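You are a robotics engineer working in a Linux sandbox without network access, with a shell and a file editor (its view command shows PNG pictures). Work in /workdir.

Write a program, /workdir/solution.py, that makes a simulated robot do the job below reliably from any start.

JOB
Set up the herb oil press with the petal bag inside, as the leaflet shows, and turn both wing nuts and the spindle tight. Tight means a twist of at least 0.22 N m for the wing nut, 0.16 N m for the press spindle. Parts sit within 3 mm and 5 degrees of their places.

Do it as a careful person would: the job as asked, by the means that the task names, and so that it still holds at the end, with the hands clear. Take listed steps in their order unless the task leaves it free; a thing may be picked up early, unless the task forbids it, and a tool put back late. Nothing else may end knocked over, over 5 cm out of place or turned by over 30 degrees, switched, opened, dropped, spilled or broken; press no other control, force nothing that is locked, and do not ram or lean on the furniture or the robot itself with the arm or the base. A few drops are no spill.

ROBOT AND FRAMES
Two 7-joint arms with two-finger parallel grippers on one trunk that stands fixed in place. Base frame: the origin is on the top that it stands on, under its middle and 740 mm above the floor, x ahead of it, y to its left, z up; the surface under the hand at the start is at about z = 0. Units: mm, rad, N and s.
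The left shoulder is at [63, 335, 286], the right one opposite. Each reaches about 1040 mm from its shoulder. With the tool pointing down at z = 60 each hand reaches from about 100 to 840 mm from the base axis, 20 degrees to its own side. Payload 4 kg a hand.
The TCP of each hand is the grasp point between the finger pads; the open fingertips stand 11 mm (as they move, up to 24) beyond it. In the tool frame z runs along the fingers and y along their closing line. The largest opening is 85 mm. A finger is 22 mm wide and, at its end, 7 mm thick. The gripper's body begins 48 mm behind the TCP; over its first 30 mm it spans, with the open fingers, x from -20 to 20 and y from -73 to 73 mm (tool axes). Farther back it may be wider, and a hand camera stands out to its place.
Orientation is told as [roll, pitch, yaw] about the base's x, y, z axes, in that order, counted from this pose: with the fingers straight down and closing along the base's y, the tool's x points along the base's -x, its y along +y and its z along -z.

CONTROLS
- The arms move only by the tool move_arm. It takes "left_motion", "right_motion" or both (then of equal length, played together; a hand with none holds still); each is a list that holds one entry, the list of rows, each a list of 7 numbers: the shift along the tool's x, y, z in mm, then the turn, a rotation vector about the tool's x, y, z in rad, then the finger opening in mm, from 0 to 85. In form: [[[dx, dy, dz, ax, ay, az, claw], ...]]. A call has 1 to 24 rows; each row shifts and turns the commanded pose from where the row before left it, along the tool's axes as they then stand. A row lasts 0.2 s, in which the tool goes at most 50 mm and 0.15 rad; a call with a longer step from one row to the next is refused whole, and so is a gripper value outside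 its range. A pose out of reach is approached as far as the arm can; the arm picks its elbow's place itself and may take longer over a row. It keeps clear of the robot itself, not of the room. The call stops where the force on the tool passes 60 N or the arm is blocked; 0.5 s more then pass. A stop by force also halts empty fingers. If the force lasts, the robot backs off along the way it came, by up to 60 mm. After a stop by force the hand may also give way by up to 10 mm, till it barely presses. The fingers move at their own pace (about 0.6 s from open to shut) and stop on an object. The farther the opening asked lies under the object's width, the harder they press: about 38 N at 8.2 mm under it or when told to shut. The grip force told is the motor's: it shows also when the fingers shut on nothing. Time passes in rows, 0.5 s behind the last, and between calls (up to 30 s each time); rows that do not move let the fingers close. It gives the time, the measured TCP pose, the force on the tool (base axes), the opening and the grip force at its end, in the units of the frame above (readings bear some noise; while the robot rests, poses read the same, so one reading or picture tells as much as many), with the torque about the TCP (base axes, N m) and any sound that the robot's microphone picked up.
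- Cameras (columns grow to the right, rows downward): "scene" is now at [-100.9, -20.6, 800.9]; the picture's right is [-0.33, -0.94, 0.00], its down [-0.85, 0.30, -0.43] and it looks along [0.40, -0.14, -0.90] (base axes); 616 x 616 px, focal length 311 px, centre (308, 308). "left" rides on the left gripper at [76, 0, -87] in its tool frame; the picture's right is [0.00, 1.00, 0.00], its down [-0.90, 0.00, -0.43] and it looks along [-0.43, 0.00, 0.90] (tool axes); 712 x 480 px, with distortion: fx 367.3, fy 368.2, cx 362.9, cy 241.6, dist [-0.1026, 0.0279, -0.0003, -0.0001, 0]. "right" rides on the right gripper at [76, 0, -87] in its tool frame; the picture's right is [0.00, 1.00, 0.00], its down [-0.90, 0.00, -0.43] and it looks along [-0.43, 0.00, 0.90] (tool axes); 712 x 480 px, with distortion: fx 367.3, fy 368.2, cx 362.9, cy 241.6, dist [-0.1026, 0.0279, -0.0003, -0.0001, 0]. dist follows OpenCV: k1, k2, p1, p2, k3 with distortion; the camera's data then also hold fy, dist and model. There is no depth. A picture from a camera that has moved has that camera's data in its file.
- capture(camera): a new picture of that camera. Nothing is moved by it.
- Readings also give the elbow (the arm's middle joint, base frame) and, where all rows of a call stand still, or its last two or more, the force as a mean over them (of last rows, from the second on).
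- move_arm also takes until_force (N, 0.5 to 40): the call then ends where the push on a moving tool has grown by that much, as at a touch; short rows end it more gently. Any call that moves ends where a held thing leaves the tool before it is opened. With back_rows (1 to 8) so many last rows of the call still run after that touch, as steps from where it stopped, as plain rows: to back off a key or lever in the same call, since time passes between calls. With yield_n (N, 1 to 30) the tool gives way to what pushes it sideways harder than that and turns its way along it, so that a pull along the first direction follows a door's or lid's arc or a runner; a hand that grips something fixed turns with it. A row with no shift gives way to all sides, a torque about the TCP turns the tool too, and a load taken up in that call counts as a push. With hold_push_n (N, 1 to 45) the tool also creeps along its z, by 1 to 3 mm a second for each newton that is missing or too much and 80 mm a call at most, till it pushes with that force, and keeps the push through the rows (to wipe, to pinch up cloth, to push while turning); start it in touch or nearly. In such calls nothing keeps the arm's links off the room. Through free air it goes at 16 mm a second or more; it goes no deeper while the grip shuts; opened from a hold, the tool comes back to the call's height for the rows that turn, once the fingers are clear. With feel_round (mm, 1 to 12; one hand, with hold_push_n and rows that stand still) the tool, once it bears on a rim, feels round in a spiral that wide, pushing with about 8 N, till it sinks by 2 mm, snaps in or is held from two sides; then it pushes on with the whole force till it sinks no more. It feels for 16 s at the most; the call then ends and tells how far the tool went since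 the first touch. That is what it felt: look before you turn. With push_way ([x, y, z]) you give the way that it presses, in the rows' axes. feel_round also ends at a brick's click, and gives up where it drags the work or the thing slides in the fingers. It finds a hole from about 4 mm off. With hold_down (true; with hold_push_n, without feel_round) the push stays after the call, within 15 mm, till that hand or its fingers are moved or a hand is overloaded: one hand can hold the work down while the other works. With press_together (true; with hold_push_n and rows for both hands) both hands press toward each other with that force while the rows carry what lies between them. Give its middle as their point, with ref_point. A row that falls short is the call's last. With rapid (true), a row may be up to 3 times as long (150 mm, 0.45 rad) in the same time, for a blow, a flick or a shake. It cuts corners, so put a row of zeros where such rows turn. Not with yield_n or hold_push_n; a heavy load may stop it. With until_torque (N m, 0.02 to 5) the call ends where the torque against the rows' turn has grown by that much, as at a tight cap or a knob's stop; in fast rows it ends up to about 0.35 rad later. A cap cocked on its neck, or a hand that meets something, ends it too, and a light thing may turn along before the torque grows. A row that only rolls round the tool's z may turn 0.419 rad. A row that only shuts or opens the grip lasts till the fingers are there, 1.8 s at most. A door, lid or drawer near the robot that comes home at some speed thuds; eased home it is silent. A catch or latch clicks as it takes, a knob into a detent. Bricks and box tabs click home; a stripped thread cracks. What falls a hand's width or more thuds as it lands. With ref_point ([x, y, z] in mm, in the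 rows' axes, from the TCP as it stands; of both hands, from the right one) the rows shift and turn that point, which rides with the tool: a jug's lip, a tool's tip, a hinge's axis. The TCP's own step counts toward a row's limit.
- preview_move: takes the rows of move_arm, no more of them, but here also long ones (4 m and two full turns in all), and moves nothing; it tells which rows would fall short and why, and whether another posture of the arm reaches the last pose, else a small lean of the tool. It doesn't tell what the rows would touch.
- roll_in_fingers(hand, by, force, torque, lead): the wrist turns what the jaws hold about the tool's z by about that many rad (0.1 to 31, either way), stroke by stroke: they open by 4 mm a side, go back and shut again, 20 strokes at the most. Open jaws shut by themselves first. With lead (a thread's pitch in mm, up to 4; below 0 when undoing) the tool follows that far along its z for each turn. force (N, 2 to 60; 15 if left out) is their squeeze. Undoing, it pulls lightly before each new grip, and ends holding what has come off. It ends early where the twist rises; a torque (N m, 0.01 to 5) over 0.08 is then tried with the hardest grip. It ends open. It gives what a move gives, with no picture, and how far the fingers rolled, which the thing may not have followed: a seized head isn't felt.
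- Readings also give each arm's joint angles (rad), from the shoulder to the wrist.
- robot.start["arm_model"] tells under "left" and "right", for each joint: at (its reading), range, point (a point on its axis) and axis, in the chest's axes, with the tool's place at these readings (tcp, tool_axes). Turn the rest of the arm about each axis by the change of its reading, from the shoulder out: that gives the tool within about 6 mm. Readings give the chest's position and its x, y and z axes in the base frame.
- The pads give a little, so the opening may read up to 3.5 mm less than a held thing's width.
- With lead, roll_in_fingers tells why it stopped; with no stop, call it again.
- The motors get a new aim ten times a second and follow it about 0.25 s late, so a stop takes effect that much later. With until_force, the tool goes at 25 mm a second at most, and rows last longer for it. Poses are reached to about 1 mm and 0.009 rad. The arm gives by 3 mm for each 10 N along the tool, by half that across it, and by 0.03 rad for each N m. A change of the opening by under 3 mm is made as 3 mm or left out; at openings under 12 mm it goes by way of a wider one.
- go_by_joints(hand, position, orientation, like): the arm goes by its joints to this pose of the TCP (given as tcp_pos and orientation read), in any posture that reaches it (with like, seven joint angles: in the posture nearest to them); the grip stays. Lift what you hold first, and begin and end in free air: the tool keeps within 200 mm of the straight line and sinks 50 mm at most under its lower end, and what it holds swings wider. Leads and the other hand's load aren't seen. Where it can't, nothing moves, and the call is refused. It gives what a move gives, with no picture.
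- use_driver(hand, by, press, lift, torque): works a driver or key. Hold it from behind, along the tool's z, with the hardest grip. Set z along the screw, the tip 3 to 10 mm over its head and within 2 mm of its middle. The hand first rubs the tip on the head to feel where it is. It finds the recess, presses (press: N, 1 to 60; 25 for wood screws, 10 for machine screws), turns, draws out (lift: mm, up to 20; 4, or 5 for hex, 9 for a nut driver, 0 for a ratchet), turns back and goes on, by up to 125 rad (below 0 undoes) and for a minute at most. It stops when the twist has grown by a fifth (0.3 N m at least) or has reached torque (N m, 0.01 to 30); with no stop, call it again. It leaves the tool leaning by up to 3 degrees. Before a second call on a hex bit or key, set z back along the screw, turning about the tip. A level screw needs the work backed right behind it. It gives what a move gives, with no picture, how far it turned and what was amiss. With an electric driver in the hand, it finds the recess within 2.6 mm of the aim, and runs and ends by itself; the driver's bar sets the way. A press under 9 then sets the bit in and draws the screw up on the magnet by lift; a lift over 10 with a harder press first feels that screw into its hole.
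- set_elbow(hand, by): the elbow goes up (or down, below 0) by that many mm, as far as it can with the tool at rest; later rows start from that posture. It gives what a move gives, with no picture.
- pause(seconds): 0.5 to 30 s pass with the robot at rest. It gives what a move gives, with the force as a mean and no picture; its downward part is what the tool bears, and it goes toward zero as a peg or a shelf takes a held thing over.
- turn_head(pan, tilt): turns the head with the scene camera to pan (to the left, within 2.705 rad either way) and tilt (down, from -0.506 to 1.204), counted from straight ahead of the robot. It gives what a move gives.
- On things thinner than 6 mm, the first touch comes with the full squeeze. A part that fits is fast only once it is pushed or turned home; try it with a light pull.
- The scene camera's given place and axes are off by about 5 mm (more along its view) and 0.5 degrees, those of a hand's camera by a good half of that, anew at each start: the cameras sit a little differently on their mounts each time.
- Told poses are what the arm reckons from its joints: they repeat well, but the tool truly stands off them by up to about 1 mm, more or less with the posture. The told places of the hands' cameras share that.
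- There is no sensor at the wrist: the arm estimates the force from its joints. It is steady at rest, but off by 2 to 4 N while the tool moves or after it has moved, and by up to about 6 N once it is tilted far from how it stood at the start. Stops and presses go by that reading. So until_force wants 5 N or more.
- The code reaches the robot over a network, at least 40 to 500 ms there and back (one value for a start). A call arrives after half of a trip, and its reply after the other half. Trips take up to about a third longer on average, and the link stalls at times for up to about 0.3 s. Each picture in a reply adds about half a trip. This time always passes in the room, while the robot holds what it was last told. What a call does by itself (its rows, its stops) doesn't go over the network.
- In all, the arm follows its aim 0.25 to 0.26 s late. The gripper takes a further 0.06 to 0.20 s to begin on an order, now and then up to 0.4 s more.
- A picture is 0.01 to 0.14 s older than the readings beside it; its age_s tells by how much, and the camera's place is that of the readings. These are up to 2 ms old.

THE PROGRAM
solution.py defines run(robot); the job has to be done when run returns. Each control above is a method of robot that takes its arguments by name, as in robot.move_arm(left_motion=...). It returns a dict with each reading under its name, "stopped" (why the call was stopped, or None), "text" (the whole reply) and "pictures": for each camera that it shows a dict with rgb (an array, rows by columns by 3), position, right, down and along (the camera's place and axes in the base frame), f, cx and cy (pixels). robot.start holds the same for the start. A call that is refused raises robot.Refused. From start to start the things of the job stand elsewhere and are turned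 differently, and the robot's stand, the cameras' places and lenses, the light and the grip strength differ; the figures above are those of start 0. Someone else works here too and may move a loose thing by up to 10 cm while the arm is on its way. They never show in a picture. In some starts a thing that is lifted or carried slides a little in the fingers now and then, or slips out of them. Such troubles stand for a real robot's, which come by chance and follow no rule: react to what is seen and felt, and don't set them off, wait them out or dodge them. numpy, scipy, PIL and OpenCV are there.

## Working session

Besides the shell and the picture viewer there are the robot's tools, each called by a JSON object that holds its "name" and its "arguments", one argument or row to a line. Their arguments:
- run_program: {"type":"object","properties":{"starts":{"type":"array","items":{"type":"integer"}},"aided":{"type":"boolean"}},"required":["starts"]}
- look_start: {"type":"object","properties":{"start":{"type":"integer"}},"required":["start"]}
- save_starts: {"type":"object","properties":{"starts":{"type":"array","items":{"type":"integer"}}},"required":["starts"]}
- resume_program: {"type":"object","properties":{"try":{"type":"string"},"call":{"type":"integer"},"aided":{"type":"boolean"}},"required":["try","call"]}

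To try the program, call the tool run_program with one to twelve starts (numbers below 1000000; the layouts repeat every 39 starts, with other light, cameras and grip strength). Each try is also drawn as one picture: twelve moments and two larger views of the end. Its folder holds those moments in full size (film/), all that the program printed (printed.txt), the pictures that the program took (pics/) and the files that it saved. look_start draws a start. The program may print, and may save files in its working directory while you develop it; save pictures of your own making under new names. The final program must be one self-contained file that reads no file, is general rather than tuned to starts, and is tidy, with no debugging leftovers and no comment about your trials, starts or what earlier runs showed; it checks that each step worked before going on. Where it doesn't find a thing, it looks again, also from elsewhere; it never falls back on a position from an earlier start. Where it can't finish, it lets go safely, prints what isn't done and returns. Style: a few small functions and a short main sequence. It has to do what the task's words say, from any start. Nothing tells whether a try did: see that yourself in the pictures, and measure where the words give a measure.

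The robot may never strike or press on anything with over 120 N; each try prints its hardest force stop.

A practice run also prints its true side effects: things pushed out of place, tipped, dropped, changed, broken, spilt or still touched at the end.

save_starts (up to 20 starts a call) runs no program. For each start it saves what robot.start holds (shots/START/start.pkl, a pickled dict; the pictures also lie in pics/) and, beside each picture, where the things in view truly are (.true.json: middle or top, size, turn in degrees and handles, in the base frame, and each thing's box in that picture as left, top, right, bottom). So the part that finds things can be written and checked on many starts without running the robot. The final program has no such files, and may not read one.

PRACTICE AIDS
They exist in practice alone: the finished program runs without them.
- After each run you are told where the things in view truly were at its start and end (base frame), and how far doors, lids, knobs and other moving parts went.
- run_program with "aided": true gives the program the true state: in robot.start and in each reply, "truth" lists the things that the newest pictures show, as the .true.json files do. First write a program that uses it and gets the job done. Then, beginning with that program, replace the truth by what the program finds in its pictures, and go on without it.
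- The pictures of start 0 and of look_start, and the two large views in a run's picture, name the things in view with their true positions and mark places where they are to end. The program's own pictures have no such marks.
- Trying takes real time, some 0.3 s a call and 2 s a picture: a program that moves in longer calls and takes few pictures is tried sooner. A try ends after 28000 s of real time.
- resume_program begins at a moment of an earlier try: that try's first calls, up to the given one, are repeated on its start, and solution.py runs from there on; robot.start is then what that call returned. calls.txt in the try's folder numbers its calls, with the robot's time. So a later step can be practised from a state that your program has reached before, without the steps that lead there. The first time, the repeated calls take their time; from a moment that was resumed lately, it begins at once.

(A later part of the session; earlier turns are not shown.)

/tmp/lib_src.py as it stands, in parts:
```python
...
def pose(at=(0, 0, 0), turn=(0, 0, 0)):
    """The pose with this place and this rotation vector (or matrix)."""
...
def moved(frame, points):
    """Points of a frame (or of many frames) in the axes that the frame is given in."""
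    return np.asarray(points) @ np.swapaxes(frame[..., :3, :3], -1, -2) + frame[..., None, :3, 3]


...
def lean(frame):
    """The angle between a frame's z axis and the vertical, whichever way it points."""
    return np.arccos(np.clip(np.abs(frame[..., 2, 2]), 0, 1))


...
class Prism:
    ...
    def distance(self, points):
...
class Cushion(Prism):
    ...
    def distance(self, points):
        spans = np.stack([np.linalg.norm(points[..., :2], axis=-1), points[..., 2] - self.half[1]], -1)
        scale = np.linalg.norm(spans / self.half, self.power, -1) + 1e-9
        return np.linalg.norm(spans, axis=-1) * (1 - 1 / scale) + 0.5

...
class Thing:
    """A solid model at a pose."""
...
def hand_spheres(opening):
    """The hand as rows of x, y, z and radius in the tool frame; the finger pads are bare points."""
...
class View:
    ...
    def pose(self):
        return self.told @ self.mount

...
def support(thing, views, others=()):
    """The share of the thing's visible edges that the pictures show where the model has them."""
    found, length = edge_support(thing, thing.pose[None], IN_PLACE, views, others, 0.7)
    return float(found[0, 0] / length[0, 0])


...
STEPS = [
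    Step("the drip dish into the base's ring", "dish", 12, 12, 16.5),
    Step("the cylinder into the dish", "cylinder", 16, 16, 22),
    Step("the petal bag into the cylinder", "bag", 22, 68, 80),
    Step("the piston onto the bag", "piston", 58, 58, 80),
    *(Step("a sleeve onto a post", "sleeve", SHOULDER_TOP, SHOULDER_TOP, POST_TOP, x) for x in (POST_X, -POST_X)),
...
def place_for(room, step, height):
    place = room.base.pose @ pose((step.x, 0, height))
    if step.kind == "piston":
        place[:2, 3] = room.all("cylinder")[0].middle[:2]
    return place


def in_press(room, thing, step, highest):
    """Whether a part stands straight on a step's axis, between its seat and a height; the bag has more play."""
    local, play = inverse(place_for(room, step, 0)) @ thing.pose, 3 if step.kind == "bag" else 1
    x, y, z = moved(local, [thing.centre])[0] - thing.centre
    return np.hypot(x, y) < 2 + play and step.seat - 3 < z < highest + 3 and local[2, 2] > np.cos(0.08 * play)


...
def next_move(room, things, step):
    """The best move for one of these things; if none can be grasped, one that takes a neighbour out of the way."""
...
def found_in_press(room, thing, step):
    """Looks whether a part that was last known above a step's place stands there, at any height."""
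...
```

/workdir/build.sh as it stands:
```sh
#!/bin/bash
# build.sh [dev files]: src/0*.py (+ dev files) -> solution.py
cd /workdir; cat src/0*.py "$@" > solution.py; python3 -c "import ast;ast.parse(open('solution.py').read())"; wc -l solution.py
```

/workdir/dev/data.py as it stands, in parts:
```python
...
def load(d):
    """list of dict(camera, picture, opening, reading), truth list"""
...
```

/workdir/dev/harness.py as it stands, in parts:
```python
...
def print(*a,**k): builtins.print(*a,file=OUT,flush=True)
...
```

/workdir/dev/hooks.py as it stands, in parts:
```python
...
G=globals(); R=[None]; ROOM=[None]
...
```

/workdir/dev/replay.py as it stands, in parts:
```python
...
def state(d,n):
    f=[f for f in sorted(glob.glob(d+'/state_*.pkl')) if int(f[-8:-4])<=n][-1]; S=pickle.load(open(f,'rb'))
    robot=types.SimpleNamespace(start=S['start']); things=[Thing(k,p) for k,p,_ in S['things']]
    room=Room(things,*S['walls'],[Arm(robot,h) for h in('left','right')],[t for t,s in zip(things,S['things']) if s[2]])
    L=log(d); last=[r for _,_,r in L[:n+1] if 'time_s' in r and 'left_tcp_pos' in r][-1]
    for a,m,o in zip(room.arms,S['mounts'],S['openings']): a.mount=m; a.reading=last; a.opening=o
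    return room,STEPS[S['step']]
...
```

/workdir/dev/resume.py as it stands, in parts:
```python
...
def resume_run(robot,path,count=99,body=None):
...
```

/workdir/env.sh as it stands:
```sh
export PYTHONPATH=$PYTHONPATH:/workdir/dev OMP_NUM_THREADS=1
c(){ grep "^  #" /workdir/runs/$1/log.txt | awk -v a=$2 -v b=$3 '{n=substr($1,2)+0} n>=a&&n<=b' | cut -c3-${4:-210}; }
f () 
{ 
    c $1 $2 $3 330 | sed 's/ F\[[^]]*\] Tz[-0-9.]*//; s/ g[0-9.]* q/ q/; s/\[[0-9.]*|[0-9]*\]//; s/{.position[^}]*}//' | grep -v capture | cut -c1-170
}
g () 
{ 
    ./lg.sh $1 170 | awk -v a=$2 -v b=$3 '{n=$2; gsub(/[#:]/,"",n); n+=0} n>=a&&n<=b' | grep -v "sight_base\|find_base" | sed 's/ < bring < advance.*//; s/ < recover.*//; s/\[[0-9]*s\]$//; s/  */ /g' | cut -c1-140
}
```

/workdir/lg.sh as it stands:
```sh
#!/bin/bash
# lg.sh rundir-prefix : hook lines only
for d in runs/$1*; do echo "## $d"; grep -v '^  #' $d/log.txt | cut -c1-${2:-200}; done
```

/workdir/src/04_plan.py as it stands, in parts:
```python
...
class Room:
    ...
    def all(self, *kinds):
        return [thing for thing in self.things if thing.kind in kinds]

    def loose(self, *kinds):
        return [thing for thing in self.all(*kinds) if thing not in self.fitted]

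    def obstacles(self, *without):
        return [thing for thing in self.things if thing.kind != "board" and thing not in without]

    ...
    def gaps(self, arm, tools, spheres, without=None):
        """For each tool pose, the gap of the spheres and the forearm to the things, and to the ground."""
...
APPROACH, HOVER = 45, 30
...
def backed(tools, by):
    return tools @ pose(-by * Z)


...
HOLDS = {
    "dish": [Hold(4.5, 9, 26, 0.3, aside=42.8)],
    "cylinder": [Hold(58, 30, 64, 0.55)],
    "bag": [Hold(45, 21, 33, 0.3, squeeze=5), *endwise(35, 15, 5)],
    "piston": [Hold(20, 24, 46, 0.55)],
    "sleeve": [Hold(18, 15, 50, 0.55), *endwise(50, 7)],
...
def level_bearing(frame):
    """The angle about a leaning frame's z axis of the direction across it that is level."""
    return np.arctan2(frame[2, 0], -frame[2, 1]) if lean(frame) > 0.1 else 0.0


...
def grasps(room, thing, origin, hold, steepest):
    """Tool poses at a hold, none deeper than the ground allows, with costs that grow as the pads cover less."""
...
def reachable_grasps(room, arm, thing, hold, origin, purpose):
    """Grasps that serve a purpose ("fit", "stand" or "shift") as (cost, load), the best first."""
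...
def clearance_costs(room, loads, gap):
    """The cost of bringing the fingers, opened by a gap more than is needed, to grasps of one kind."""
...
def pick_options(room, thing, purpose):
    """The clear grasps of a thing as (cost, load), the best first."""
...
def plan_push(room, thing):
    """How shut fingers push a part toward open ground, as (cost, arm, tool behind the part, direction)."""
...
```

```bash
cd /workdir && . ./env.sh && cat > /tmp/e8.py <<'E'
from replay import *
room,step=state('/workdir/runs/032_start98',456); room.things.remove(room.loose('nut')[0]); sp=room.loose('spindle')[0]; arm=room.arms[1]
sp.pose=pose((616,-500,22))@pose(turn=-np.pi/2*X)@pose(-73*Z); sp.pose=sp.pose@pose(turn=level_bearing(sp.pose)*Z)
for hold in HOLDS['spindle']:
    W=reachable_grasps(room,arm,sp,hold,sp.pose,'shift'); T,c=grasps(room,sp,sp.pose,hold,np.pi)
    print(hold.width,len(T),len(W),np.unique(np.degrees(lean(T)).round())[:12],np.unique(np.degrees(lean(np.array([l.origin@l.grasp for _,l in W]))).round()) if W else '')
    if W:
        ex=clearance_costs(room,[l for _,l in W],16); print('  clear',np.isfinite(ex).sum())
        tools=np.array([l.origin@l.grasp for _,l in W]); s=hand_spheres(hold.width+16); sweep = np.array([backed(tools, by) for by in (0, 8, 18, 30, APPROACH)])
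        clear, above = room.gaps(arm, sweep, s, sp); own = (sp.distance(moved(sweep, s[:, :3]), 50.0) - s[:, 3]).min((0, 2)); print('  ',clear.min(0).max(),own.max(),above.min(0).max())
print([(round(c),l.hold.width) for c,l in pick_options(room,sp,'shift')[:5]])
E
python /tmp/e8.py
```

```text
45 5994 255 [ 0.  8. 15. 17. 19. 23. 28. 30. 34. 37. 38. 41.] [17. 19. 23. 28. 34.]
  clear 0
   -20.19046297660816 6.0 12.740248695096824
12 7758 372 [ 0.  8. 15. 17. 19. 23. 28. 30. 34. 37. 38. 41.] [17. 19. 23. 28.]
  clear 0
   -13.38054100571685 6.0 15.198676250762375
19 1184 0 [ 0.  8. 15. 23. 30. 37. 38. 45. 52. 53. 60. 68.] 
19 656 0 [ 0.  8. 15. 23. 30. 37. 38. 45. 52. 53. 60. 68.] 
[]
```

```bash
cd /workdir && . ./env.sh && cat > /tmp/e9.py <<'E'
from replay import *
room,step=state('/workdir/runs/032_start98',456); nut=room.loose('nut')[0]; sp=room.loose('spindle')[0]; room.things.remove(nut)
def tell(th):
    t0=time.time(); m=next_move(room,[th],[s for s in STEPS if s.kind==th.kind][0])
    if m.load: return f'{m.purpose} {m.cost:.0f} w{m.load.hold.width}'
    c,arm,tool,way=plan_push(room,th)
    return f'push {c:.0f} {arm.name} {tool[:3,3].round()} {np.degrees(lean(tool)):.0f} {way} {time.time()-t0:.0f}s' if arm else 'NONE'
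for back in (640,630):
  room.back=back
  for x,y,yaw in ((616,-500,0),(616,-500,np.pi),(600,-505,0.12),(616,-620,0),(616,200,0)):
    sp.pose=pose((x,y,22),yaw*Z)@pose(turn=-np.pi/2*X)@pose(-73*Z); print(back,x,y,yaw,tell(sp))
room.things.remove(sp); sl=Thing('sleeve',pose()); room.things.append(sl); room.back=632
for x,y,yaw in ((630,-500,0),(600,-500,0),(612,-500,1.57),(400,-738,1.57),(400,-690,1.57)):
    sl.pose=pose((x,y,9),yaw*Z)@pose(turn=-np.pi/2*X)@pose(-25*Z); print('sleeve',x,y,yaw,tell(sl))
E
python /tmp/e9.py; python - <<'E'
import glob,pickle,numpy as np
for d in sorted(glob.glob('/workdir/runs/037_*')):
    f=sorted(glob.glob(d+'/state_*.pkl'))[0]; S=pickle.load(open(f,'rb')); b=[p for k,p,_ in S['things'] if k=='base'][0]; print(np.round(S['walls'][0]),np.round(np.array(S['walls'][1:])-b[1,3]),end='; ')
E
```

```text
640 616 -500 0 push 15 right [ 608. -590.   31.] 20 [0. 1. 0.] 4s
640 616 -500 3.141592653589793 NONE
640 600 -505 0.12 stand 33 w12
640 616 -620 0 shift 36 w19
640 616 200 0 shift 40 w19
630 616 -500 0 NONE
630 616 -500 3.141592653589793 NONE
630 600 -505 0.12 shift 36 w19
630 616 -620 0 shift 41 w19
630 616 200 0 shift 45 w19
sleeve 630 -500 0 NONE
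sleeve 600 -500 0 shift 37 w50
sleeve 612 -500 1.57 shift 32 w18
sleeve 400 -738 1.57 NONE
sleeve 400 -690 1.57 shift 33 w50
636.0 [-589.  589.]; 640.0 [-592.  590.]; 638.0 [-590.  588.]; 638.0 [-589.  587.]; 638.0 [-589.  589.]; 638.0 [-589.  589.]; 638.0 [-589.  589.]; 638.0 [-590.  590.]; 642.0 [-589.  589.]; 638.0 [-589.  587.]; 
```

```bash
cd /workdir && . ./env.sh && cat dev/resume.py; g 037_start133 0 420 | grep "====\|^confirm" | cut -c1-60 | tr '\n' ';'; ls runs/037_start133 | grep state | tr '\n' ' '
```

```text
def restored(robot,path):
    import types
    S=pickle.load(open(path,'rb')); things=[Thing(k,p) for k,p,_ in S['things']]
    arms=[Arm(types.SimpleNamespace(start=S['start']),h) for h in('left','right')]
    room=Room(things,*S['walls'],arms,[t for t,s in zip(things,S['things']) if s[2]])
    for a,m,o in zip(arms,S['mounts'],S['openings']):
        a.robot=robot; a.mount=m; a.opening=o
        a.reading=robot.start if 'left_tcp_pos' in robot.start else robot.pause(seconds=0.5)
    return room,S['step']
def resume_run(robot,path,count=99,body=None):
    R[0]=Log(robot)
    try:
        room,first=restored(R[0],path)
        if body: return body(room)
        for step in STEPS[first:first+count]: carry_out(room,step)
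        clear_hands(room)
    except Exception: say(traceback.format_exc()); builtins.print('CRASH',traceback.format_exc()[-300:])
confirm #62 [ 240. -148. 25.] err[ 1.1 -0.1 0.3] t0/0 local ;carry_out #62 ==== dish done t=131.4 real=118 ;confirm #82 [ 239. -148. 48.] err[ 1.1 -0.6 0.1] t0/0 local ;carry_out #82 ==== cylinder done t=169.9 real=167 ;confirm #105 [ 241. -144. 40.] err[ 1.9 -0. 0.2] t0/0 local ;confirm #110 [ 239. -148. 40.] err[ 1. -1. 0.2] t0/0 local [;carry_out #110 ==== bag done t=222.4 real=221 ;confirm #139 [ 239. -149. 81.] err[ 1.4 -1.2 -0.4] t0/0 loca;carry_out #139 ==== piston done t=266.6 real=278 ;confirm #170 [ 239. -219. 85.] err[ 1.1 -0.6 -0.6] t0/0 loca;carry_out #170 ==== sleeve done t=319.4 real=381 ;confirm #193 [239. -78. 85.] err[ 1.3 0.1 -0.8] t0/0 local [;carry_out #193 ==== sleeve done t=365.1 real=478 ;confirm #218 [ 239. -148. 118.] err[ 1.1 -0.6 -0.4] t0/0 loc;carry_out #218 ==== crossbar done t=407.0 real=555 ;confirm #241 [ 239. -219. 143.] err[ 0.9 -0.8 0.2] t0/0 loca;confirm #282 [ 239. -219. 136.] err[ 1.3 -1.2 -0.1] t0/0 loc;carry_out #282 ==== nut done t=555.2 real=845 ;confirm #340 [240. -79. 143.] err[ 1.3 -1.1 -0.3] t0/0 local;confirm #381 [240. -79. 135.] err[ 0.9 -0.6 -0.6] t0/0 local;carry_out #381 ==== nut done t=753.5 real=1232 ;confirm #402 [ 240. -147. 161.] err[ 1. 1.1 -0.7] t0/0 local;confirm #411 [ 240. -147. 145.] err[ 0.9 0.7 -1.5] t0/0 loca;carry_out #411 ==== spindle done t=905.9 real=1546 ;state_0039.pkl state_0062.pkl state_0082.pkl state_0105.pkl state_0110.pkl state_0139.pkl state_0170.pkl state_0193.pkl state_0218.pkl state_0241.pkl state_0282.pkl state_0310.pkl state_0340.pkl state_0381.pkl state_0402.pkl 
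```

```bash
cd /workdir && . ./env.sh && cat > /tmp/r1.py <<'E'

def probe_press(room,idx):
    for i in idx:
        step=STEPS[i]; place=place_for(room,step,0)
        there=[t for t in room.all(step.kind) if np.linalg.norm((t.middle-place[:3,3])[:2])<10]
        th=there[0] if there else Thing(step.kind,place)
        old=th.pose
        if not there: room.things.append(th)
        th.pose=pose((2,-2,0))@place_for(room,step,step.mouth)
        cv=G['convincing']; sup=[]
        def spy(fit,views,room,*a): sup.append(support(fit,views,room.obstacles(th))); return cv(fit,views,room,*a)
        G['convincing']=spy
        r=found_in_press(room,th,step); G['convincing']=cv
        builtins.print(step.kind,'there' if there else 'absent','->',r,np.round(sup,2),th.pose[:3,3].round(1),in_press(room,th,step,step.rest))
        th.pose=old
        if not there: room.things.remove(th)
def run(robot):
    n=82 if robot.start['time_s']<250 else 241
    resume_run(robot,f'/workdir/runs/037_start133/state_{n:04d}.pkl',body=lambda room: probe_press(room,(0,1,2,3,4,6) if n==82 else (7,8,9,6,5)))
E
./build.sh dev/hooks.py dev/resume.py /tmp/r1.py
```

```text
1996 solution.py
```

{"name": "resume_program", "arguments": {
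  "try": "037_start133",
  "call": 82,
  "aided": true
}}

```text
start 133: the program ran to its end; ended at 205 s after 26 calls; force stops 0; side effects: none; picture: runs/039_start133/film.png
truly, at the start (base frame, mm): press base middle [238.0, -148.0, 70.0], turned -90.0 degrees; drip dish middle [185.0, 88.0, 22.0], turned -81.0 degrees; perforated cylinder middle [180.0, 188.0, 41.0], turned -81.0 degrees; petal bag middle [388.0, 144.0, 23.0], turned 60.0 degrees; wooden piston middle [310.0, 254.0, 32.0], turned -170.0 degrees; crossbar middle [351.0, -539.0, 16.0], turned 84.0 degrees; spacer sleeve middle [323.0, -339.0, 34.0], turned 100.0 degrees; spacer sleeve middle [289.0, -398.0, 34.0], turned -172.0 degrees; wing nut middle [250.0, -467.0, 18.0], turned 63.0 degrees; press spindle middle [358.0, -388.0, 51.0], turned 180.0 degrees; press leaflet middle [530.0, -109.0, 133.0], turned -90.0 degrees; screw board middle [273.0, -428.0, 19.0], turned -90.0 degrees; dish board middle [238.0, 137.0, 5.0], turned -81.0 degrees
truly, at the end (base frame, mm): press base middle [238.0, -148.0, 70.0], turned -90.0 degrees; drip dish middle [239.0, -148.0, 25.0], turned -67.0 degrees; perforated cylinder middle [238.0, -147.0, 48.0], turned -96.0 degrees; petal bag middle [388.0, 144.0, 23.0], turned 60.0 degrees; wooden piston middle [310.0, 254.0, 32.0], turned -170.0 degrees; crossbar middle [351.0, -539.0, 16.0], turned 84.0 degrees; spacer sleeve middle [323.0, -339.0, 34.0], turned 100.0 degrees; spacer sleeve middle [289.0, -398.0, 34.0], turned -172.0 degrees; wing nut middle [188.0, -428.0, 21.0], turned 0.0 degrees; wing nut middle [250.0, -467.0, 18.0], turned 63.0 degrees; press spindle middle [358.0, -388.0, 51.0], turned 180.0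 degrees; desk fan plug middle [636.0, 560.0, 290.0], turned -90.0 degrees; press leaflet middle [530.0, -109.0, 133.0], turned -90.0 degrees; dish board middle [238.0, 137.0, 5.0], turned -81.0 degrees; desk fan cord middle [371.0, 603.0, 171.0]; screw board middle [273.0, -428.0, 19.0], turned -90.0 degrees
dish there -> True [0.8] [ 239.8 -147.9   12.3] True
cylinder there -> True [0.7] [ 239.3 -147.4   16. ] True
bag absent -> True [0.5] [ 240.8 -145.8   57.6] True
piston absent -> False [0.5] [ 241.1 -149.6   80.2] False
sleeve absent -> False [0.3] [ 241.4 -220.5  140.2] False
crossbar absent -> False [0.3] [ 241.2 -150.5  140.2] False
```

{"name": "resume_program", "arguments": {
  "try": "037_start133",
  "call": 241,
  "aided": true
}}

```text
start 133: the program ran to its end; ended at 471 s after 21 calls; force stops 0; side effects: none; picture: runs/040_start133/film.png
truly, at the start (base frame, mm): press base middle [238.0, -148.0, 70.0], turned -90.0 degrees; drip dish middle [185.0, 88.0, 22.0], turned -81.0 degrees; perforated cylinder middle [180.0, 188.0, 41.0], turned -81.0 degrees; petal bag middle [388.0, 144.0, 23.0], turned 60.0 degrees; wooden piston middle [310.0, 254.0, 32.0], turned -170.0 degrees; crossbar middle [351.0, -539.0, 16.0], turned 84.0 degrees; spacer sleeve middle [323.0, -339.0, 34.0], turned 100.0 degrees; spacer sleeve middle [289.0, -398.0, 34.0], turned -172.0 degrees; wing nut middle [250.0, -467.0, 18.0], turned 63.0 degrees; press spindle middle [358.0, -388.0, 51.0], turned 180.0 degrees; press leaflet middle [530.0, -109.0, 133.0], turned -90.0 degrees; screw board middle [273.0, -428.0, 19.0], turned -90.0 degrees; dish board middle [238.0, 137.0, 5.0], turned -81.0 degrees
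truly, at the end (base frame, mm): press base middle [238.0, -148.0, 70.0], turned -90.0 degrees; drip dish middle [239.0, -149.0, 25.0], turned -67.0 degrees; perforated cylinder middle [238.0, -148.0, 48.0], turned -96.0 degrees; petal bag middle [238.0, -147.0, 40.0], turned 42.0 degrees; wooden piston middle [238.0, -148.0, 81.0], turned 134.0 degrees; crossbar middle [238.0, -147.0, 118.0], turned 90.0 degrees; spacer sleeve middle [238.0, -78.0, 86.0], turned 146.0 degrees; wing nut middle [238.0, -218.0, 143.0], turned -59.0 degrees; wing nut middle [251.0, -464.0, 18.0], turned 63.0 degrees; press spindle middle [358.0, -388.0, 51.0], turned 180.0 degrees; dish board middle [238.0, 137.0, 5.0], turned -81.0 degrees; press leaflet middle [530.0, -109.0, 133.0], turned -90.0 degrees; desk fan plug middle [636.0, 560.0, 290.0], turned -90.0 degrees; screw board middle [273.0, -428.0, 19.0], turned -90.0 degrees; desk fan cord middle [371.0, 603.0, 171.0]
nut there -> True [0.9] [ 239.1 -218.7  131.8] True
nut absent -> False [0.3] [240.8 -81.6 140.5] False
spindle absent -> False [0.2] [ 241.2 -151.6  125.5] False
crossbar there -> True [0.8] [ 239.3 -147.7  109.9] True
sleeve there -> False [0.4] [240.8 -81.6 140.5] False
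```

```bash
cd /workdir && . ./env.sh && ls && wc -l src/*.py && grep -n "def found_in_press" -A32 src/05_job.py
```

```text
build.sh
dev
env.sh
final_v12.py
lg.sh
pics
pr.sh
runs
shots
solution.py
src
src_v10
src_v11
src_v12
src_v5
src_v7
src_v8
src_v9
start0
tab.py
v
  290 src/01_shapes.py
  179 src/02_arm.py
  423 src/03_vision.py
  422 src/04_plan.py
  588 src/05_job.py
 1902 total
528:def found_in_press(room, thing, step):
529-    """Looks whether a part that was last known above a step's place stands there, at any height."""
530-    if np.linalg.norm((thing.middle - place_for(room, step, 0)[:3, 3])[:2]) > 15:
531-        return False
532-    views, others = close_views(room, nearest_arm(room, thing.middle), thing), room.obstacles(thing)
533-    frames = np.vstack([spins(place_for(room, step, height), 1 if thing.round else 36 if step.pitch else 2)
534-                        for height in np.arange(step.seat, step.mouth, 3)])
535-    guesses = best_frames(thing, frames, grid(*[(-1, 0, 1)] * 3), views, others, 1, 3)
536-    fit = best_fit(thing, guesses, views, others, UPRIGHT)
537-    found = convincing(fit, views, room, 1, thing)
538-    thing.pose = fit.pose if found else thing.pose
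539-    return found
540-
541-
542-def recover(room, step):
543-    """Frees the hands, and finds out where the base and the step's parts are now."""
544-    hints = [arm.tool[:3, 3] for arm in room.arms if apart(arm.tool, arm.home) > 30]
545-    for arm in room.arms:
546-        let_go(room, arm)
547-    find_base(room)
548-    if not any(found_in_press(room, thing, step) for thing in room.loose(step.kind)):
549-        look_again(room, step.kind, hints)
550-
551-
552-def carry_out(room, step):
553-    """Works at a step till it is done, and recovers from troubles on the way."""
554-    room.tried.clear()
555-    troubles, troubled = 0, False
556-    for _ in range(30):
557-        try:
558-            if troubled:
559-                recover(room, step)
560-            if advance(room, step):
```

```bash
cd /workdir && cat src/05_job.py
```

```text
# ---------------------------------------------------------------- finding things

def views_round(room, arm, centre, height, aside, rolls):
    """Pictures from above a place, with the hand rolled to several sides of it."""
    heading, views = np.arctan2(*(centre - arm.shoulder)[1::-1]) + np.pi, []
    arm.opening = WIDE_OPEN
    for roll in rolls:
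        tool = pose((*centre[:2], height), (heading + roll) * Z) @ DOWN @ pose(aside * X)
        if arm.reaches(tool) and np.min(room.gaps(arm, tool, hand_spheres(WIDE_OPEN))) > 15:
            room.go(arm, tool)
            views.append(arm.look())
    return views


def overview(room, centre):
    return views_round(room, nearest_arm(room, centre), centre, 313, 60, (-2.1, 0, 2.1))


def head_view(robot, pan=0.0):
    robot.turn_head(pan=pan, tilt=1.1)
    return View(robot.capture(camera="scene")["pictures"]["scene"])


def get_ready(robot, arms):
    """Finds the table, the base and the boards, and how the hands' cameras truly sit; then the parts."""
    for arm in arms:
        arm.unfold()
    for pan in (0.0, 0.3, -0.3):
        room = read_scene(head_view(robot, pan))
        room.arms, first_guess, views = arms, room.base.pose, []
        room.things += [Thing("column", pose((*place[:2], 0))) for place in (0 * Z, *(arm.shoulder for arm in arms))]
        for arm, board in zip(arms, sorted(room.all("board"), key=lambda board: -board.middle[1])):
            views += overview(room, board.middle + 50 * X)
            if not calibrate(views_round(room, arm, room.base.middle, 200, 0, (2.25, 0.75, -0.75, -2.25)), room.base):
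                break
        else:
            for thing in room.all("board", "leaflet"):
                thing.pose = pose((room.base.pose - first_guess)[:3, 3]) @ thing.pose
            find_fixtures(views, room)
            find_walls(views, room)
            identify(room, views)
            return room
    raise Trouble("the press base was not found")


def find_base(room):
    """Makes sure of the base's place, and looks for it with the head if it is not there."""
    for span in (12, 30):
        arm = nearest_arm(room, room.base.middle)
        views = views_round(room, arm, room.base.middle, 260, 0, (-1.2, 1.2))
        base = refit(room.base, views, room, span)
        if support(base, views, room.obstacles(room.base)) > 0.55:
            return room.relocate(room.base, base.pose)
        room.go(arm, arm.home)
        seen = read_scene(head_view(arm.robot)).base.pose
        room.relocate(room.base, max(spins(seen, 2), key=lambda frame: frame[:3, 0] @ room.base.pose[:3, 0]))
    raise Trouble("the press base is not to be found any more")


def look_again(room, kind, hints):
    """Looks for parts that are not where they were: about the hints and the boards, then all over the table."""
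    inside = np.array([(220, room.right + 200, 0), (room.back - 220, room.left - 200, 0)])
    rounds = [[*hints, *(board.middle + 50 * X for board in room.all("board"))],
              [room.base.middle], grid(inside[:, 0], np.linspace(*inside[:, 1], 4), [0])]
    views = []
    for centres in rounds:
        for centre in sorted(np.clip(centres, *inside), key=lambda centre: -centre[1]):
            views += overview(room, centre)
        for thing in room.loose(*PARTS):
            near = nearest_views(views, thing.middle, room)
            if not (near and convincing(refit(thing, near, room, 3), near, room, 1, thing)):
                room.things.remove(thing)
        identify(room, views)
        if room.loose(kind):
            return
    raise Trouble(f"no {kind} is to be seen")


def close_views(room, arm, thing):
    """Pictures of a thing from two sides."""
    views, arm.opening = [], WIDE_OPEN
    for _ in range(2):
        room.go(arm, viewpoint(room, arm, thing, views))
        views.append(arm.look())
    return views


def inspect(room, arm, thing):
    """Looks at a thing from near by and fits it closely."""
    views = close_views(room, arm, thing)
    frame = fit_closely(thing, views, room) if thing.kind in PARTS else refit(thing, views, room, 6, UPRIGHT).pose
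    if not convincing(thing.at(frame), views, room, 0.85, thing):
        raise Trouble(f"the {thing.kind} is not where it was")
    thing.pose = frame
    return views


# ---------------------------------------------------------------- picking up and putting down

def holding(arm):
    return arm.load is not None and arm.read("opening") > arm.opening + 1.5


def pick(room, load, views):
    arm, thing = load.arm, load.thing
    thing.pose, arm.opening = load.origin, load.opening
    room.go(arm, backed(thing.pose @ load.grasp, APPROACH))
    last = arm.look()
    if not convincing(refit(thing, [last], room, 3, UPRIGHT), [last], room, 0.7, thing):
        raise Trouble(f"the {thing.kind} has been moved")
    freedom = FREE if lean(thing.pose) > 1e-3 else UPRIGHT
    thing.pose = refine(thing, thing.pose, [*views, last], room.obstacles(thing), freedom)
    goal = ideal = thing.pose @ load.grasp
    if np.min(room.gaps(arm, ideal, BULK, thing)) < 0:
        goal = pose(ideal[:3, 3], arm.tool[:3, :3])
    if load.hold.skew:      # a lying nut's lower wing is only caught by a fingertip that slides on the ground
        goal = raised(goal, -1)
    arm.straight(backed(goal, 25))
    arm.move(line(arm.tool, goal, 5), until_force=8)
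    if apart(arm.tool, goal) > 4:
        raise Trouble(f"something is in the way of the {thing.kind}")
    arm.settle(goal)
    width = arm.grip(load.hold.width - load.hold.squeeze)
    tolerance = 3 + load.hold.width / 25 + 4 * (load.hold.steepest < 0)
    if abs(width - load.hold.width) > tolerance or width < arm.opening + 1.5:
        raise Trouble(f"the fingers did not get the {thing.kind}")
    off = inverse(ideal) @ arm.tool      # the pads bring the thing into line, all but along and about their faces
    grasp = load.grasp @ pose(off[:3, 3] * (1, 0, 1), rotation(off) * Y)
    arm.load = replace(load, origin=thing.pose, grasp=grasp, opening=width)
    arm.straight(raised(arm.tool, APPROACH), 12)


def spindle_cant(spindle, tool, view, others):
    """The turn by which the spindle's short knob sits askew between the pads, as far as its shank shows it."""
    pivot = pose(moved(spindle.pose, spindle.prisms[-1].corners).mean(0), tool[:3, :3])
    turns = np.array([pivot @ pose(turn=cant * X) @ inverse(pivot) for cant in np.linspace(-0.24, 0.24, 25)])
    shank, knob = (Thing("spindle", spindle.pose, prisms) for prisms in (spindle.prisms[:1], spindle.prisms[1:]))
    found, length = edge_support(shank, turns @ spindle.pose, IN_PLACE, [view], [knob, *others], 0.7)
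    shares = (found / np.maximum(length, 30))[:, 0]
    return turns[shares.argmax()] if shares.max() > max(0.55, shares[11:14].max() + 0.25) else pose()


def check_grasp(room, arm, view):
    """Sees whether the held thing has slid or tilted between the pads, and corrects the grasp."""
    load, tool = arm.load, arm.tool
    if not holding(arm):
        raise Trouble(f"the {load.thing.kind} has slipped out of the fingers")
    thing, others, pads = load.thing, room.obstacles(load.thing), tool @ pose((fingertip(load.opening) - 10) * Z)
    thing.pose = tool @ inverse(load.grasp)
    slides = grid(np.arange(-12, 13, 1.5), [0], np.arange(-6, 25, 1.5)) @ tool[:3, :3].T
    across = tool[:3, 1]      # an offset this way is the camera's own error: it is fitted, but not believed
    freedom = np.array([(*across, 0, 0, 0), (*tool[:3, 0], 0, 0, 0), (*tool[:3, 2], 0, 0, 0), (0, 0, 0, *across)])
    fits = [best_fit(thing, [(0, thing.pose)], [view], others, freedom[:1])]
    for tilts, twists in (([0], freedom[:3]), (np.linspace(-1.1, 1.1, 23), freedom)):
        turns = np.array([pads @ pose(turn=tilt * Y) @ inverse(pads) @ fits[0].pose for tilt in tilts])
        guesses = [(0, fits[0].pose), *best_frames(thing, turns, slides, [view], others, 1, 4)]
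        fits.append(best_fit(thing, guesses, [view], others, twists))
    kept, slid, tilted = fits
    has_tilted = (np.linalg.norm(rotation(inverse(thing.pose) @ tilted.pose)) > 0.17
                  and all(clearly_better(tilted, fit, view, others) for fit in (kept, slid)))
    fit = tilted if has_tilted else slid if clearly_better(slid, kept, view, others) else kept
    cant = spindle_cant(fit, tool, view, others) if thing.kind == "spindle" else pose()
    thing.pose = pose((thing.middle - fit.middle) @ across * across) @ cant @ fit.pose
    load.grasp = inverse(thing.pose) @ tool
    if has_tilted:
        raise Trouble(f"the {thing.kind} has tilted in the fingers")


def probes(tool):
    """Offsets at which a mouth is sought.  They reach farther along the pads' faces, most of all in a slanted grasp."""
    lattice = grid(np.arange(-4, 5), np.arange(-2, 3)) @ [(1.7, 0), (0.85, 1.5)]
    nearest = np.argsort(np.linalg.norm(lattice / (3 if lean(tool) > 0.2 else 1.4, 1), axis=1))
    across = unit(tool[:3, 1] * (1, 1, 0))
    return lattice[[nearest[0], *nearest[:15]]] @ [np.cross(across, Z), across]


def sink(arm, goal, step):
    """Goes straight down to a goal till the held thing bears on something; tells how far above the goal that is."""
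    above = raised(goal, arm.tool[2, 3] - goal[2, 3] + 1)
    arm.move([above] * (apart(above, arm.tool) > 1.3) + line(above, goal, step), until_force=6)
    if not holding(arm):
        raise Trouble(f"the {arm.load.thing.kind} has slipped out of the fingers")
    return arm.tool[2, 3] - goal[2, 3]


def lower(room, arm, place, mouth):
    """Lowers the held thing till it rests; if it catches at the mouth above its place, tries round about."""
    load = arm.load
    near_enough, beyond = (max(2.5, mouth / 3), 4) if mouth else (5, 15)
    for probe in probes(place @ load.grasp) if mouth else [0 * Z] * 3:
        goal = pose(probe) @ place @ load.grasp
        arm.straight(raised(goal, max(arm.tool[2, 3] - goal[2, 3], mouth + 4)), 15)
        if sink(arm, raised(goal, mouth + 4), 5) < 2.5:
            arm.settle(raised(goal, mouth + 4), inverse(load.grasp)[:3, 3])
            if near_enough < sink(arm, raised(goal, -beyond), 3 + 2 * (mouth > 50)) - beyond < mouth - 4:
                arm.feel_down()
            if arm.tool[2, 3] - goal[2, 3] < near_enough:
                return
        arm.straight(raised(arm.tool, max(goal[2, 3] + mouth - arm.tool[2, 3], 0) + 8), 10)
        check_grasp(room, arm, arm.look())
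    raise Trouble(f"the {load.thing.kind} does not go in")


def release(arm):
    load = arm.load
    load.thing.pose, arm.load = arm.tool @ inverse(load.grasp), None
    arm.grip(load.hold.width + 10)


def withdraw(arm):
    arm.straight(backed(arm.tool, APPROACH), 15)


def set_down(room, arm, place):
    mouth = HOLDER_TOP * (apart(place, room.all("holder")[0].pose) < 8)
    room.go(arm, raised(place @ arm.load.grasp, mouth + HOVER))
    check_grasp(room, arm, arm.look())
    lower(room, arm, place, mouth)
    release(arm)
    withdraw(arm)


def resting_places(room, thing, frame, purpose):
    """Where a thing that lay at a frame may be put down: the poses, their costs, and the height to come from."""
    if (purpose, thing.kind) == ("stand", "spindle"):
        return spins(room.all("holder")[0].pose), 0, HOLDER_TOP + HOVER
    return *free_places(room, thing, attitude_for(thing, frame, purpose)), HOVER


def put_aside(room, arm, failures):
    """Puts the held thing down on free ground: on its foot if that can be done and has not failed."""
    load = arm.load
    load.thing.pose = arm.tool @ inverse(load.grasp)
    arm.straight(raised(arm.tool, max(1, POST_TOP + 25 - moved(load.thing.pose, load.thing.corners)[:, 2].min())), 15)
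    for frame, purpose in ((load.origin, "stand"), (load.origin, "shift"), (load.thing.pose, "shift"))[failures:]:
        cost, place = best_place(room, load, *resting_places(room, load.thing, frame, purpose))
        if np.isfinite(cost):
            return set_down(room, arm, place)


def let_go(room, arm):
    """Frees a hand after a trouble: what it still holds is put aside, or else let go where it comes to rest."""
    for failures in range(3):
        if holding(arm):
            with suppress(*SETBACKS):
                put_aside(room, arm, failures)
    if holding(arm):
        arm.move(line(arm.tool, raised(arm.tool, 25 - arm.tool[2, 3]), 5), until_force=6)
    if arm.load:
        release(arm)
    arm.grip(max(arm.opening, arm.read("opening") + 8))
    arm.move(line(arm.tool, backed(arm.tool, APPROACH * (arm.tool[2, 3] < 200)), 15))


# ---------------------------------------------------------------- the steps of the leaflet

@dataclass
class Step:
    """A part and the heights of its foot: at the end, where it is lowered to, and where it meets what takes it."""
    name: str
    kind: str
    seat: float
    rest: float
    mouth: float
    x: float = 0.0
    pitch: float = 0.0


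STEPS = [
    Step("the drip dish into the base's ring", "dish", 12, 12, 16.5),
    Step("the cylinder into the dish", "cylinder", 16, 16, 22),
    Step("the petal bag into the cylinder", "bag", 22, 68, 80),
    Step("the piston onto the bag", "piston", 58, 58, 80),
    *(Step("a sleeve onto a post", "sleeve", SHOULDER_TOP, SHOULDER_TOP, POST_TOP, x) for x in (POST_X, -POST_X)),
    Step("the crossbar onto the sleeves", "crossbar", 111, 111, POST_TOP),
    *(Step("a wing nut onto a post, tight", "nut", 124.5, 131.5, POST_TOP, x, 1.25) for x in (POST_X, -POST_X)),
    Step("the spindle into the crossbar, tight", "spindle", 104.5, 120.5, 125, 0, 4),
]


def place_for(room, step, height):
    place = room.base.pose @ pose((step.x, 0, height))
    if step.kind == "piston":
        place[:2, 3] = room.all("cylinder")[0].middle[:2]
    return place


def in_press(room, thing, step, highest):
    """Whether a part stands straight on a step's axis, between its seat and a height; the bag has more play."""
    local, play = inverse(place_for(room, step, 0)) @ thing.pose, 3 if step.kind == "bag" else 1
    x, y, z = moved(local, [thing.centre])[0] - thing.centre
    return np.hypot(x, y) < 2 + play and step.seat - 3 < z < highest + 3 and local[2, 2] > np.cos(0.08 * play)


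@dataclass
class Move:
    """A part's next move: into the press ("fit"), onto its foot ("stand"), or as it lies to elsewhere ("shift")."""
    purpose: str
    cost: float
    load: Load
    place: np.ndarray


DETOURS = {"fit": 0, "stand": 6, "shift": 18}      # about what the moves cost that have to follow


def plan_move(room, thing, step, purpose):
    if thing.round:
        thing.pose = thing.pose @ pose(turn=level_bearing(thing.pose) * Z)
    if purpose == "fit":
        places = spins(place_for(room, step, step.rest), 2 if thing.kind == "crossbar" else 24)
        targets = places, 0, step.mouth - step.rest + HOVER
    else:
        targets = resting_places(room, thing, thing.pose, purpose)
    cost, load, place = best_plan(room, thing, purpose, *targets)
    shifts = sum(count for (*_, tried), count in room.tried.items() if tried == purpose == "shift")
    return Move(purpose, cost + DETOURS[purpose] + 2 * shifts, load, place)


def next_move(room, things, step):
    """The best move for one of these things; if none can be grasped, one that takes a neighbour out of the way."""
    best = Move("", np.inf, None, None)
    for purpose, thing in product(DETOURS, things):
        if best.cost > DETOURS[purpose] + 7:
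            best = min(best, plan_move(room, thing, step, purpose), key=lambda move: move.cost)
    for other in sorted(room.loose(*PARTS), key=lambda other: apart(other.pose, things[0].pose)):
        in_the_way = other not in things and np.linalg.norm(other.middle - things[0].middle) < other.radius + 80
        if in_the_way and not best.load:
            best = plan_move(room, other, step, "shift")
    return best


def sight_base(room, view):
    """Corrects the base's place by a picture from just above it."""
    base = refit(room.base, [view], room, 6, UPRIGHT)
    if not convincing(base, [view], room, 0.85, room.base):
        raise Trouble("the press base has been moved")
    room.relocate(room.base, base.pose)


def confirm(room, arm, thing, step, height):
    """Draws the hand back and sees whether a part stands in the press at a height; if not, finds out how it stands."""
    withdraw(arm)
    place, others = place_for(room, step, height), room.obstacles(thing)
    thing.pose = place @ pose(turn=rotation(inverse(place) @ thing.pose)[2] * Z)
    view = arm.look()
    sight_base(room, view)
    place = place_for(room, step, height)
    frames, shifts = spins(place, 36 if step.pitch else 2), grid((-1, 0, 1), (-1, 0, 1), [0])
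    fit = best_fit(thing, best_frames(thing, frames, shifts, [view], others, 1, 2), [view], others, FLAT)
    if convincing(fit, [view], room, 0.85, thing) and in_press(room, fit, step, height):
        thing.pose = fit.pose
    else:
        inspect(room, arm, thing)


def start_thread(arm, axis, pitch):
    """Gives a gripped wing nut or spindle a first stroke about its axis, with a light push."""
    grasp, angles = inverse(axis) @ arm.tool, np.linspace(0, 1.3, 11)
    arm.move([axis @ pose(-(1 + pitch * angle / (2 * np.pi)) * Z, -angle * Z) @ grasp for angle in angles],
             until_torque=STROKE_TWIST)


def put_in(room, arm, step, place):
    """Lowers the held part into the press; the spindle's thread is started before it is let go."""
    load, mouth, spin = arm.load, step.mouth - step.rest, inverse(place_for(room, step, step.rest)) @ place
    room.go(arm, raised(place @ load.grasp, mouth + HOVER))
    view = arm.look()
    check_grasp(room, arm, view)
    sight_base(room, view)
    lower(room, arm, place_for(room, step, step.rest) @ spin, mouth)
    if step.kind == "spindle":
        start_thread(arm, arm.tool @ inverse(load.grasp), step.pitch)
    release(arm)
    confirm(room, arm, load.thing, step, step.rest if step.pitch else step.seat)


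def come_down(room, thing, at, headings, opening):
    """Brings the nearer hand straight down to a part in the press, at the heading that suits its wrist."""
    tools = np.array([pose(at, heading * Z) @ DOWN for heading in headings])
    arms = [arm for arm in room.arms if arm.reaches(tools).any()]
    if not arms:
        raise Trouble(f"the {thing.kind} is out of reach")
    arm = min(arms, key=lambda arm: apart(arm.tool, tools[0]))
    tool, arm.opening = tools[np.abs(arm.joints(tools)[:, 5] + 0.7).argmin()], opening
    room.go(arm, backed(tool, 35))
    arm.move(line(arm.tool, tool, 5), until_force=8)
    if apart(arm.tool, tool) > 4:
        raise Trouble(f"something is in the way of the {thing.kind}")
    return arm, tool


def centre_bag(room, bag, step):
    """If the bag has landed off the middle, draws it there with the shut fingertips on its top."""
    for _ in range(3):
        top = place_for(room, step, step.seat + bag.corners[:, 2].max())[:3, 3]
        off = (top - bag.middle) * (1, 1, 0)
        if np.linalg.norm(off) < 1.8 or not in_press(room, bag, step, step.seat):
            return
        clear_of_posts = yaw_of(room.base.pose) + np.pi / 4 + np.arange(4) * np.pi / 2
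        arm, _ = come_down(room, bag, top - off + (fingertip(0) - 1) * Z, clear_of_posts, 0)
        pressed = raised(arm.tool, -1.5)
        arm.follow([pressed, pressed, *line(pressed, pose(off + 1.2 * unit(off)) @ pressed, 1.5)])
        confirm(room, arm, bag, step, step.seat)


def push_clear(room, thing):
    """Pushes a part that no grasp reaches out of its tight spot, and finds it again."""
    inspect(room, nearest_arm(room, thing.middle), thing)
    _, arm, tool, way = plan_push(room, thing)
    if not arm:
        raise Trouble(f"the {thing.kind} cannot be grasped")
    arm.opening = 0
    room.go(arm, raised(tool, APPROACH))
    if not arm.move(line(arm.tool, tool, 5), until_force=8):
        arm.move(line(arm.tool, pose(PUSH * way) @ tool, 4), until_force=8)
    arm.straight(raised(arm.tool, APPROACH), 15)
    room.things.remove(thing)
    look_again(room, thing.kind, [arm.tool[:3, 3]])


def bring(room, step):
    """Makes one move with a part that a step needs."""
    if not room.loose(step.kind):
        raise Trouble(f"no {step.kind} was seen")
    move = next_move(room, room.loose(step.kind), step)
    if not move.load:
        return push_clear(room, room.loose(step.kind)[0])
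    arm, thing = move.load.arm, move.load.thing
    if (move.purpose, thing.kind) == ("stand", "spindle"):
        inspect(room, arm, room.all("holder")[0])
    views = inspect(room, arm, thing)
    move = next_move(room, [thing], step) if thing.kind == step.kind else plan_move(room, thing, step, "shift")
    if not move.load or move.load.thing is not thing:
        return
    arm = move.load.arm
    room.tried[arm, move.load.hold.width, move.purpose] += 1
    pick(room, move.load, views)
    if move.purpose == "fit":
        put_in(room, arm, step, move.place)
    else:
        set_down(room, arm, move.place)


# ---------------------------------------------------------------- turning tight

STROKE = (-1.7, 1.6)            # the last joint's angles between which the fingers drive a wing nut
NUT_LOOSE, NUT_CLEAR = 21, 48   # openings: round the hub without pinching it, and clear of the wings
WING_LEVER = 0.043              # m: the twist on a wing nut for each newton with which it presses the fingers apart
STROKE_TWIST, NUT_TWIST, SPINDLE_TWIST = 0.33, 0.42, 0.25      # above what is asked: the torque is only estimated


def twist_rises(arm):
    """Goes on in small steps from where a stroke met resistance; tells whether the nut is tight.

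    The twist is the mean of two estimates: the rise of the arm's torque, and how hard the wings part the fingers.
    """
    torques = []
    for _ in range(20):
        torques.append(arm.read("torque")[2])
        if (torques[-1] - min(torques) + WING_LEVER * arm.read("grasp_force")) / 2 > NUT_TWIST:
            return True
        arm.roll(0.035)
    return False


def turn_nut(arm, hold, pitch):
    """Starts a wing nut in a firm grip, then drives it by its wings, half a turn at a time, till it is tight."""
    if abs(arm.grip(hold.width - hold.squeeze) - hold.width) > 3:
        raise Trouble("the fingers did not get the wing nut's hub")
    start_thread(arm, arm.tool @ DOWN, pitch)
    arm.grip(NUT_LOOSE)
    for _ in range(24):
        if arm.roll(max(0.05, STROKE[1] - arm.present_joints()[5]), until_torque=STROKE_TWIST) and twist_rises(arm):
            arm.opening = NUT_LOOSE + 13
            return arm.roll(-0.5)
        if arm.present_joints()[5] > STROKE[1] - 0.1:
            arm.opening = NUT_CLEAR
            arm.roll(STROKE[0] - STROKE[1], then=NUT_LOOSE)
    raise Trouble("the wing nut does not get tight")


def turn_spindle(arm, pitch):
    for _ in range(6):
        stopped = arm.call("roll_in_fingers", hand=arm.name, by=12.5, force=10, torque=SPINDLE_TWIST, lead=pitch)
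        arm.opening = float(arm.read("opening"))
        if stopped and "torque" in stopped:
            return
        if stopped:
            break
    raise Trouble("the spindle does not get tight")


def tighten(room, thing, step):
    """Takes a started wing nut or spindle between the fingers and turns it tight."""
    hold = HOLDS[thing.kind][0]
    tips = place_for(room, step, 0)[:3, 3] * (1, 1, 0) + (thing.pose[2, 3] + hold.low) * Z
    headings = yaw_of(thing.pose) - np.pi / 2 + np.array(hold.bearings or np.arange(12) * np.pi / 6)
    arm, tool = come_down(room, thing, tips + fingertip(hold.width) * Z, headings, hold.width + 12)
    arm.settle(tool)
    if thing.kind == "nut":
        turn_nut(arm, hold, step.pitch)
    else:
        turn_spindle(arm, step.pitch)
    confirm(room, arm, thing, step, step.seat)


# ---------------------------------------------------------------- the job

def advance(room, step):
    """Does the next thing that a step needs; tells whether the step is done."""
    highest = step.rest if step.pitch else step.seat
    thing = next((thing for thing in room.loose(step.kind) if in_press(room, thing, step, highest)), None)
    if thing is None:
        bring(room, step)
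        return False
    if step.pitch:
        tighten(room, thing, step)
    elif step.kind == "bag":
        centre_bag(room, thing, step)
    if in_press(room, thing, step, step.seat):
        room.fitted.append(thing)
    return thing in room.fitted


def found_in_press(room, thing, step):
    """Looks whether a part that was last known above a step's place stands there, at any height."""
    if np.linalg.norm((thing.middle - place_for(room, step, 0)[:3, 3])[:2]) > 15:
        return False
    views, others = close_views(room, nearest_arm(room, thing.middle), thing), room.obstacles(thing)
    frames = np.vstack([spins(place_for(room, step, height), 1 if thing.round else 36 if step.pitch else 2)
                        for height in np.arange(step.seat, step.mouth, 3)])
    guesses = best_frames(thing, frames, grid(*[(-1, 0, 1)] * 3), views, others, 1, 3)
    fit = best_fit(thing, guesses, views, others, UPRIGHT)
    found = convincing(fit, views, room, 1, thing)
    thing.pose = fit.pose if found else thing.pose
    return found


def recover(room, step):
    """Frees the hands, and finds out where the base and the step's parts are now."""
    hints = [arm.tool[:3, 3] for arm in room.arms if apart(arm.tool, arm.home) > 30]
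    for arm in room.arms:
        let_go(room, arm)
    find_base(room)
    if not any(found_in_press(room, thing, step) for thing in room.loose(step.kind)):
        look_again(room, step.kind, hints)


def carry_out(room, step):
    """Works at a step till it is done, and recovers from troubles on the way."""
    room.tried.clear()
    troubles, troubled = 0, False
    for _ in range(30):
        try:
            if troubled:
                recover(room, step)
            if advance(room, step):
                return
            troubled = False
        except SETBACKS:
            troubles, troubled = troubles + 1, True
            if troubles > 11:
                raise
    raise Trouble(f"the {step.kind} does not stay in its place")


def clear_hands(room):
    for arm in room.arms:
        with suppress(*SETBACKS):
            let_go(room, arm)
            room.go(arm, arm.home)


def run(robot):
    room, open_steps = None, list(STEPS)
    try:
        room = get_ready(robot, [Arm(robot, name) for name in ("left", "right")])
        while open_steps:
            carry_out(room, open_steps[0])
            open_steps.pop(0)
        print("The press is set up; both wing nuts and the spindle are tight.")
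    except SETBACKS as trouble:
        print(f"Stopped because {trouble}. Not done: {'; '.join(step.name for step in open_steps)}.")
    if room:
        clear_hands(room)
```

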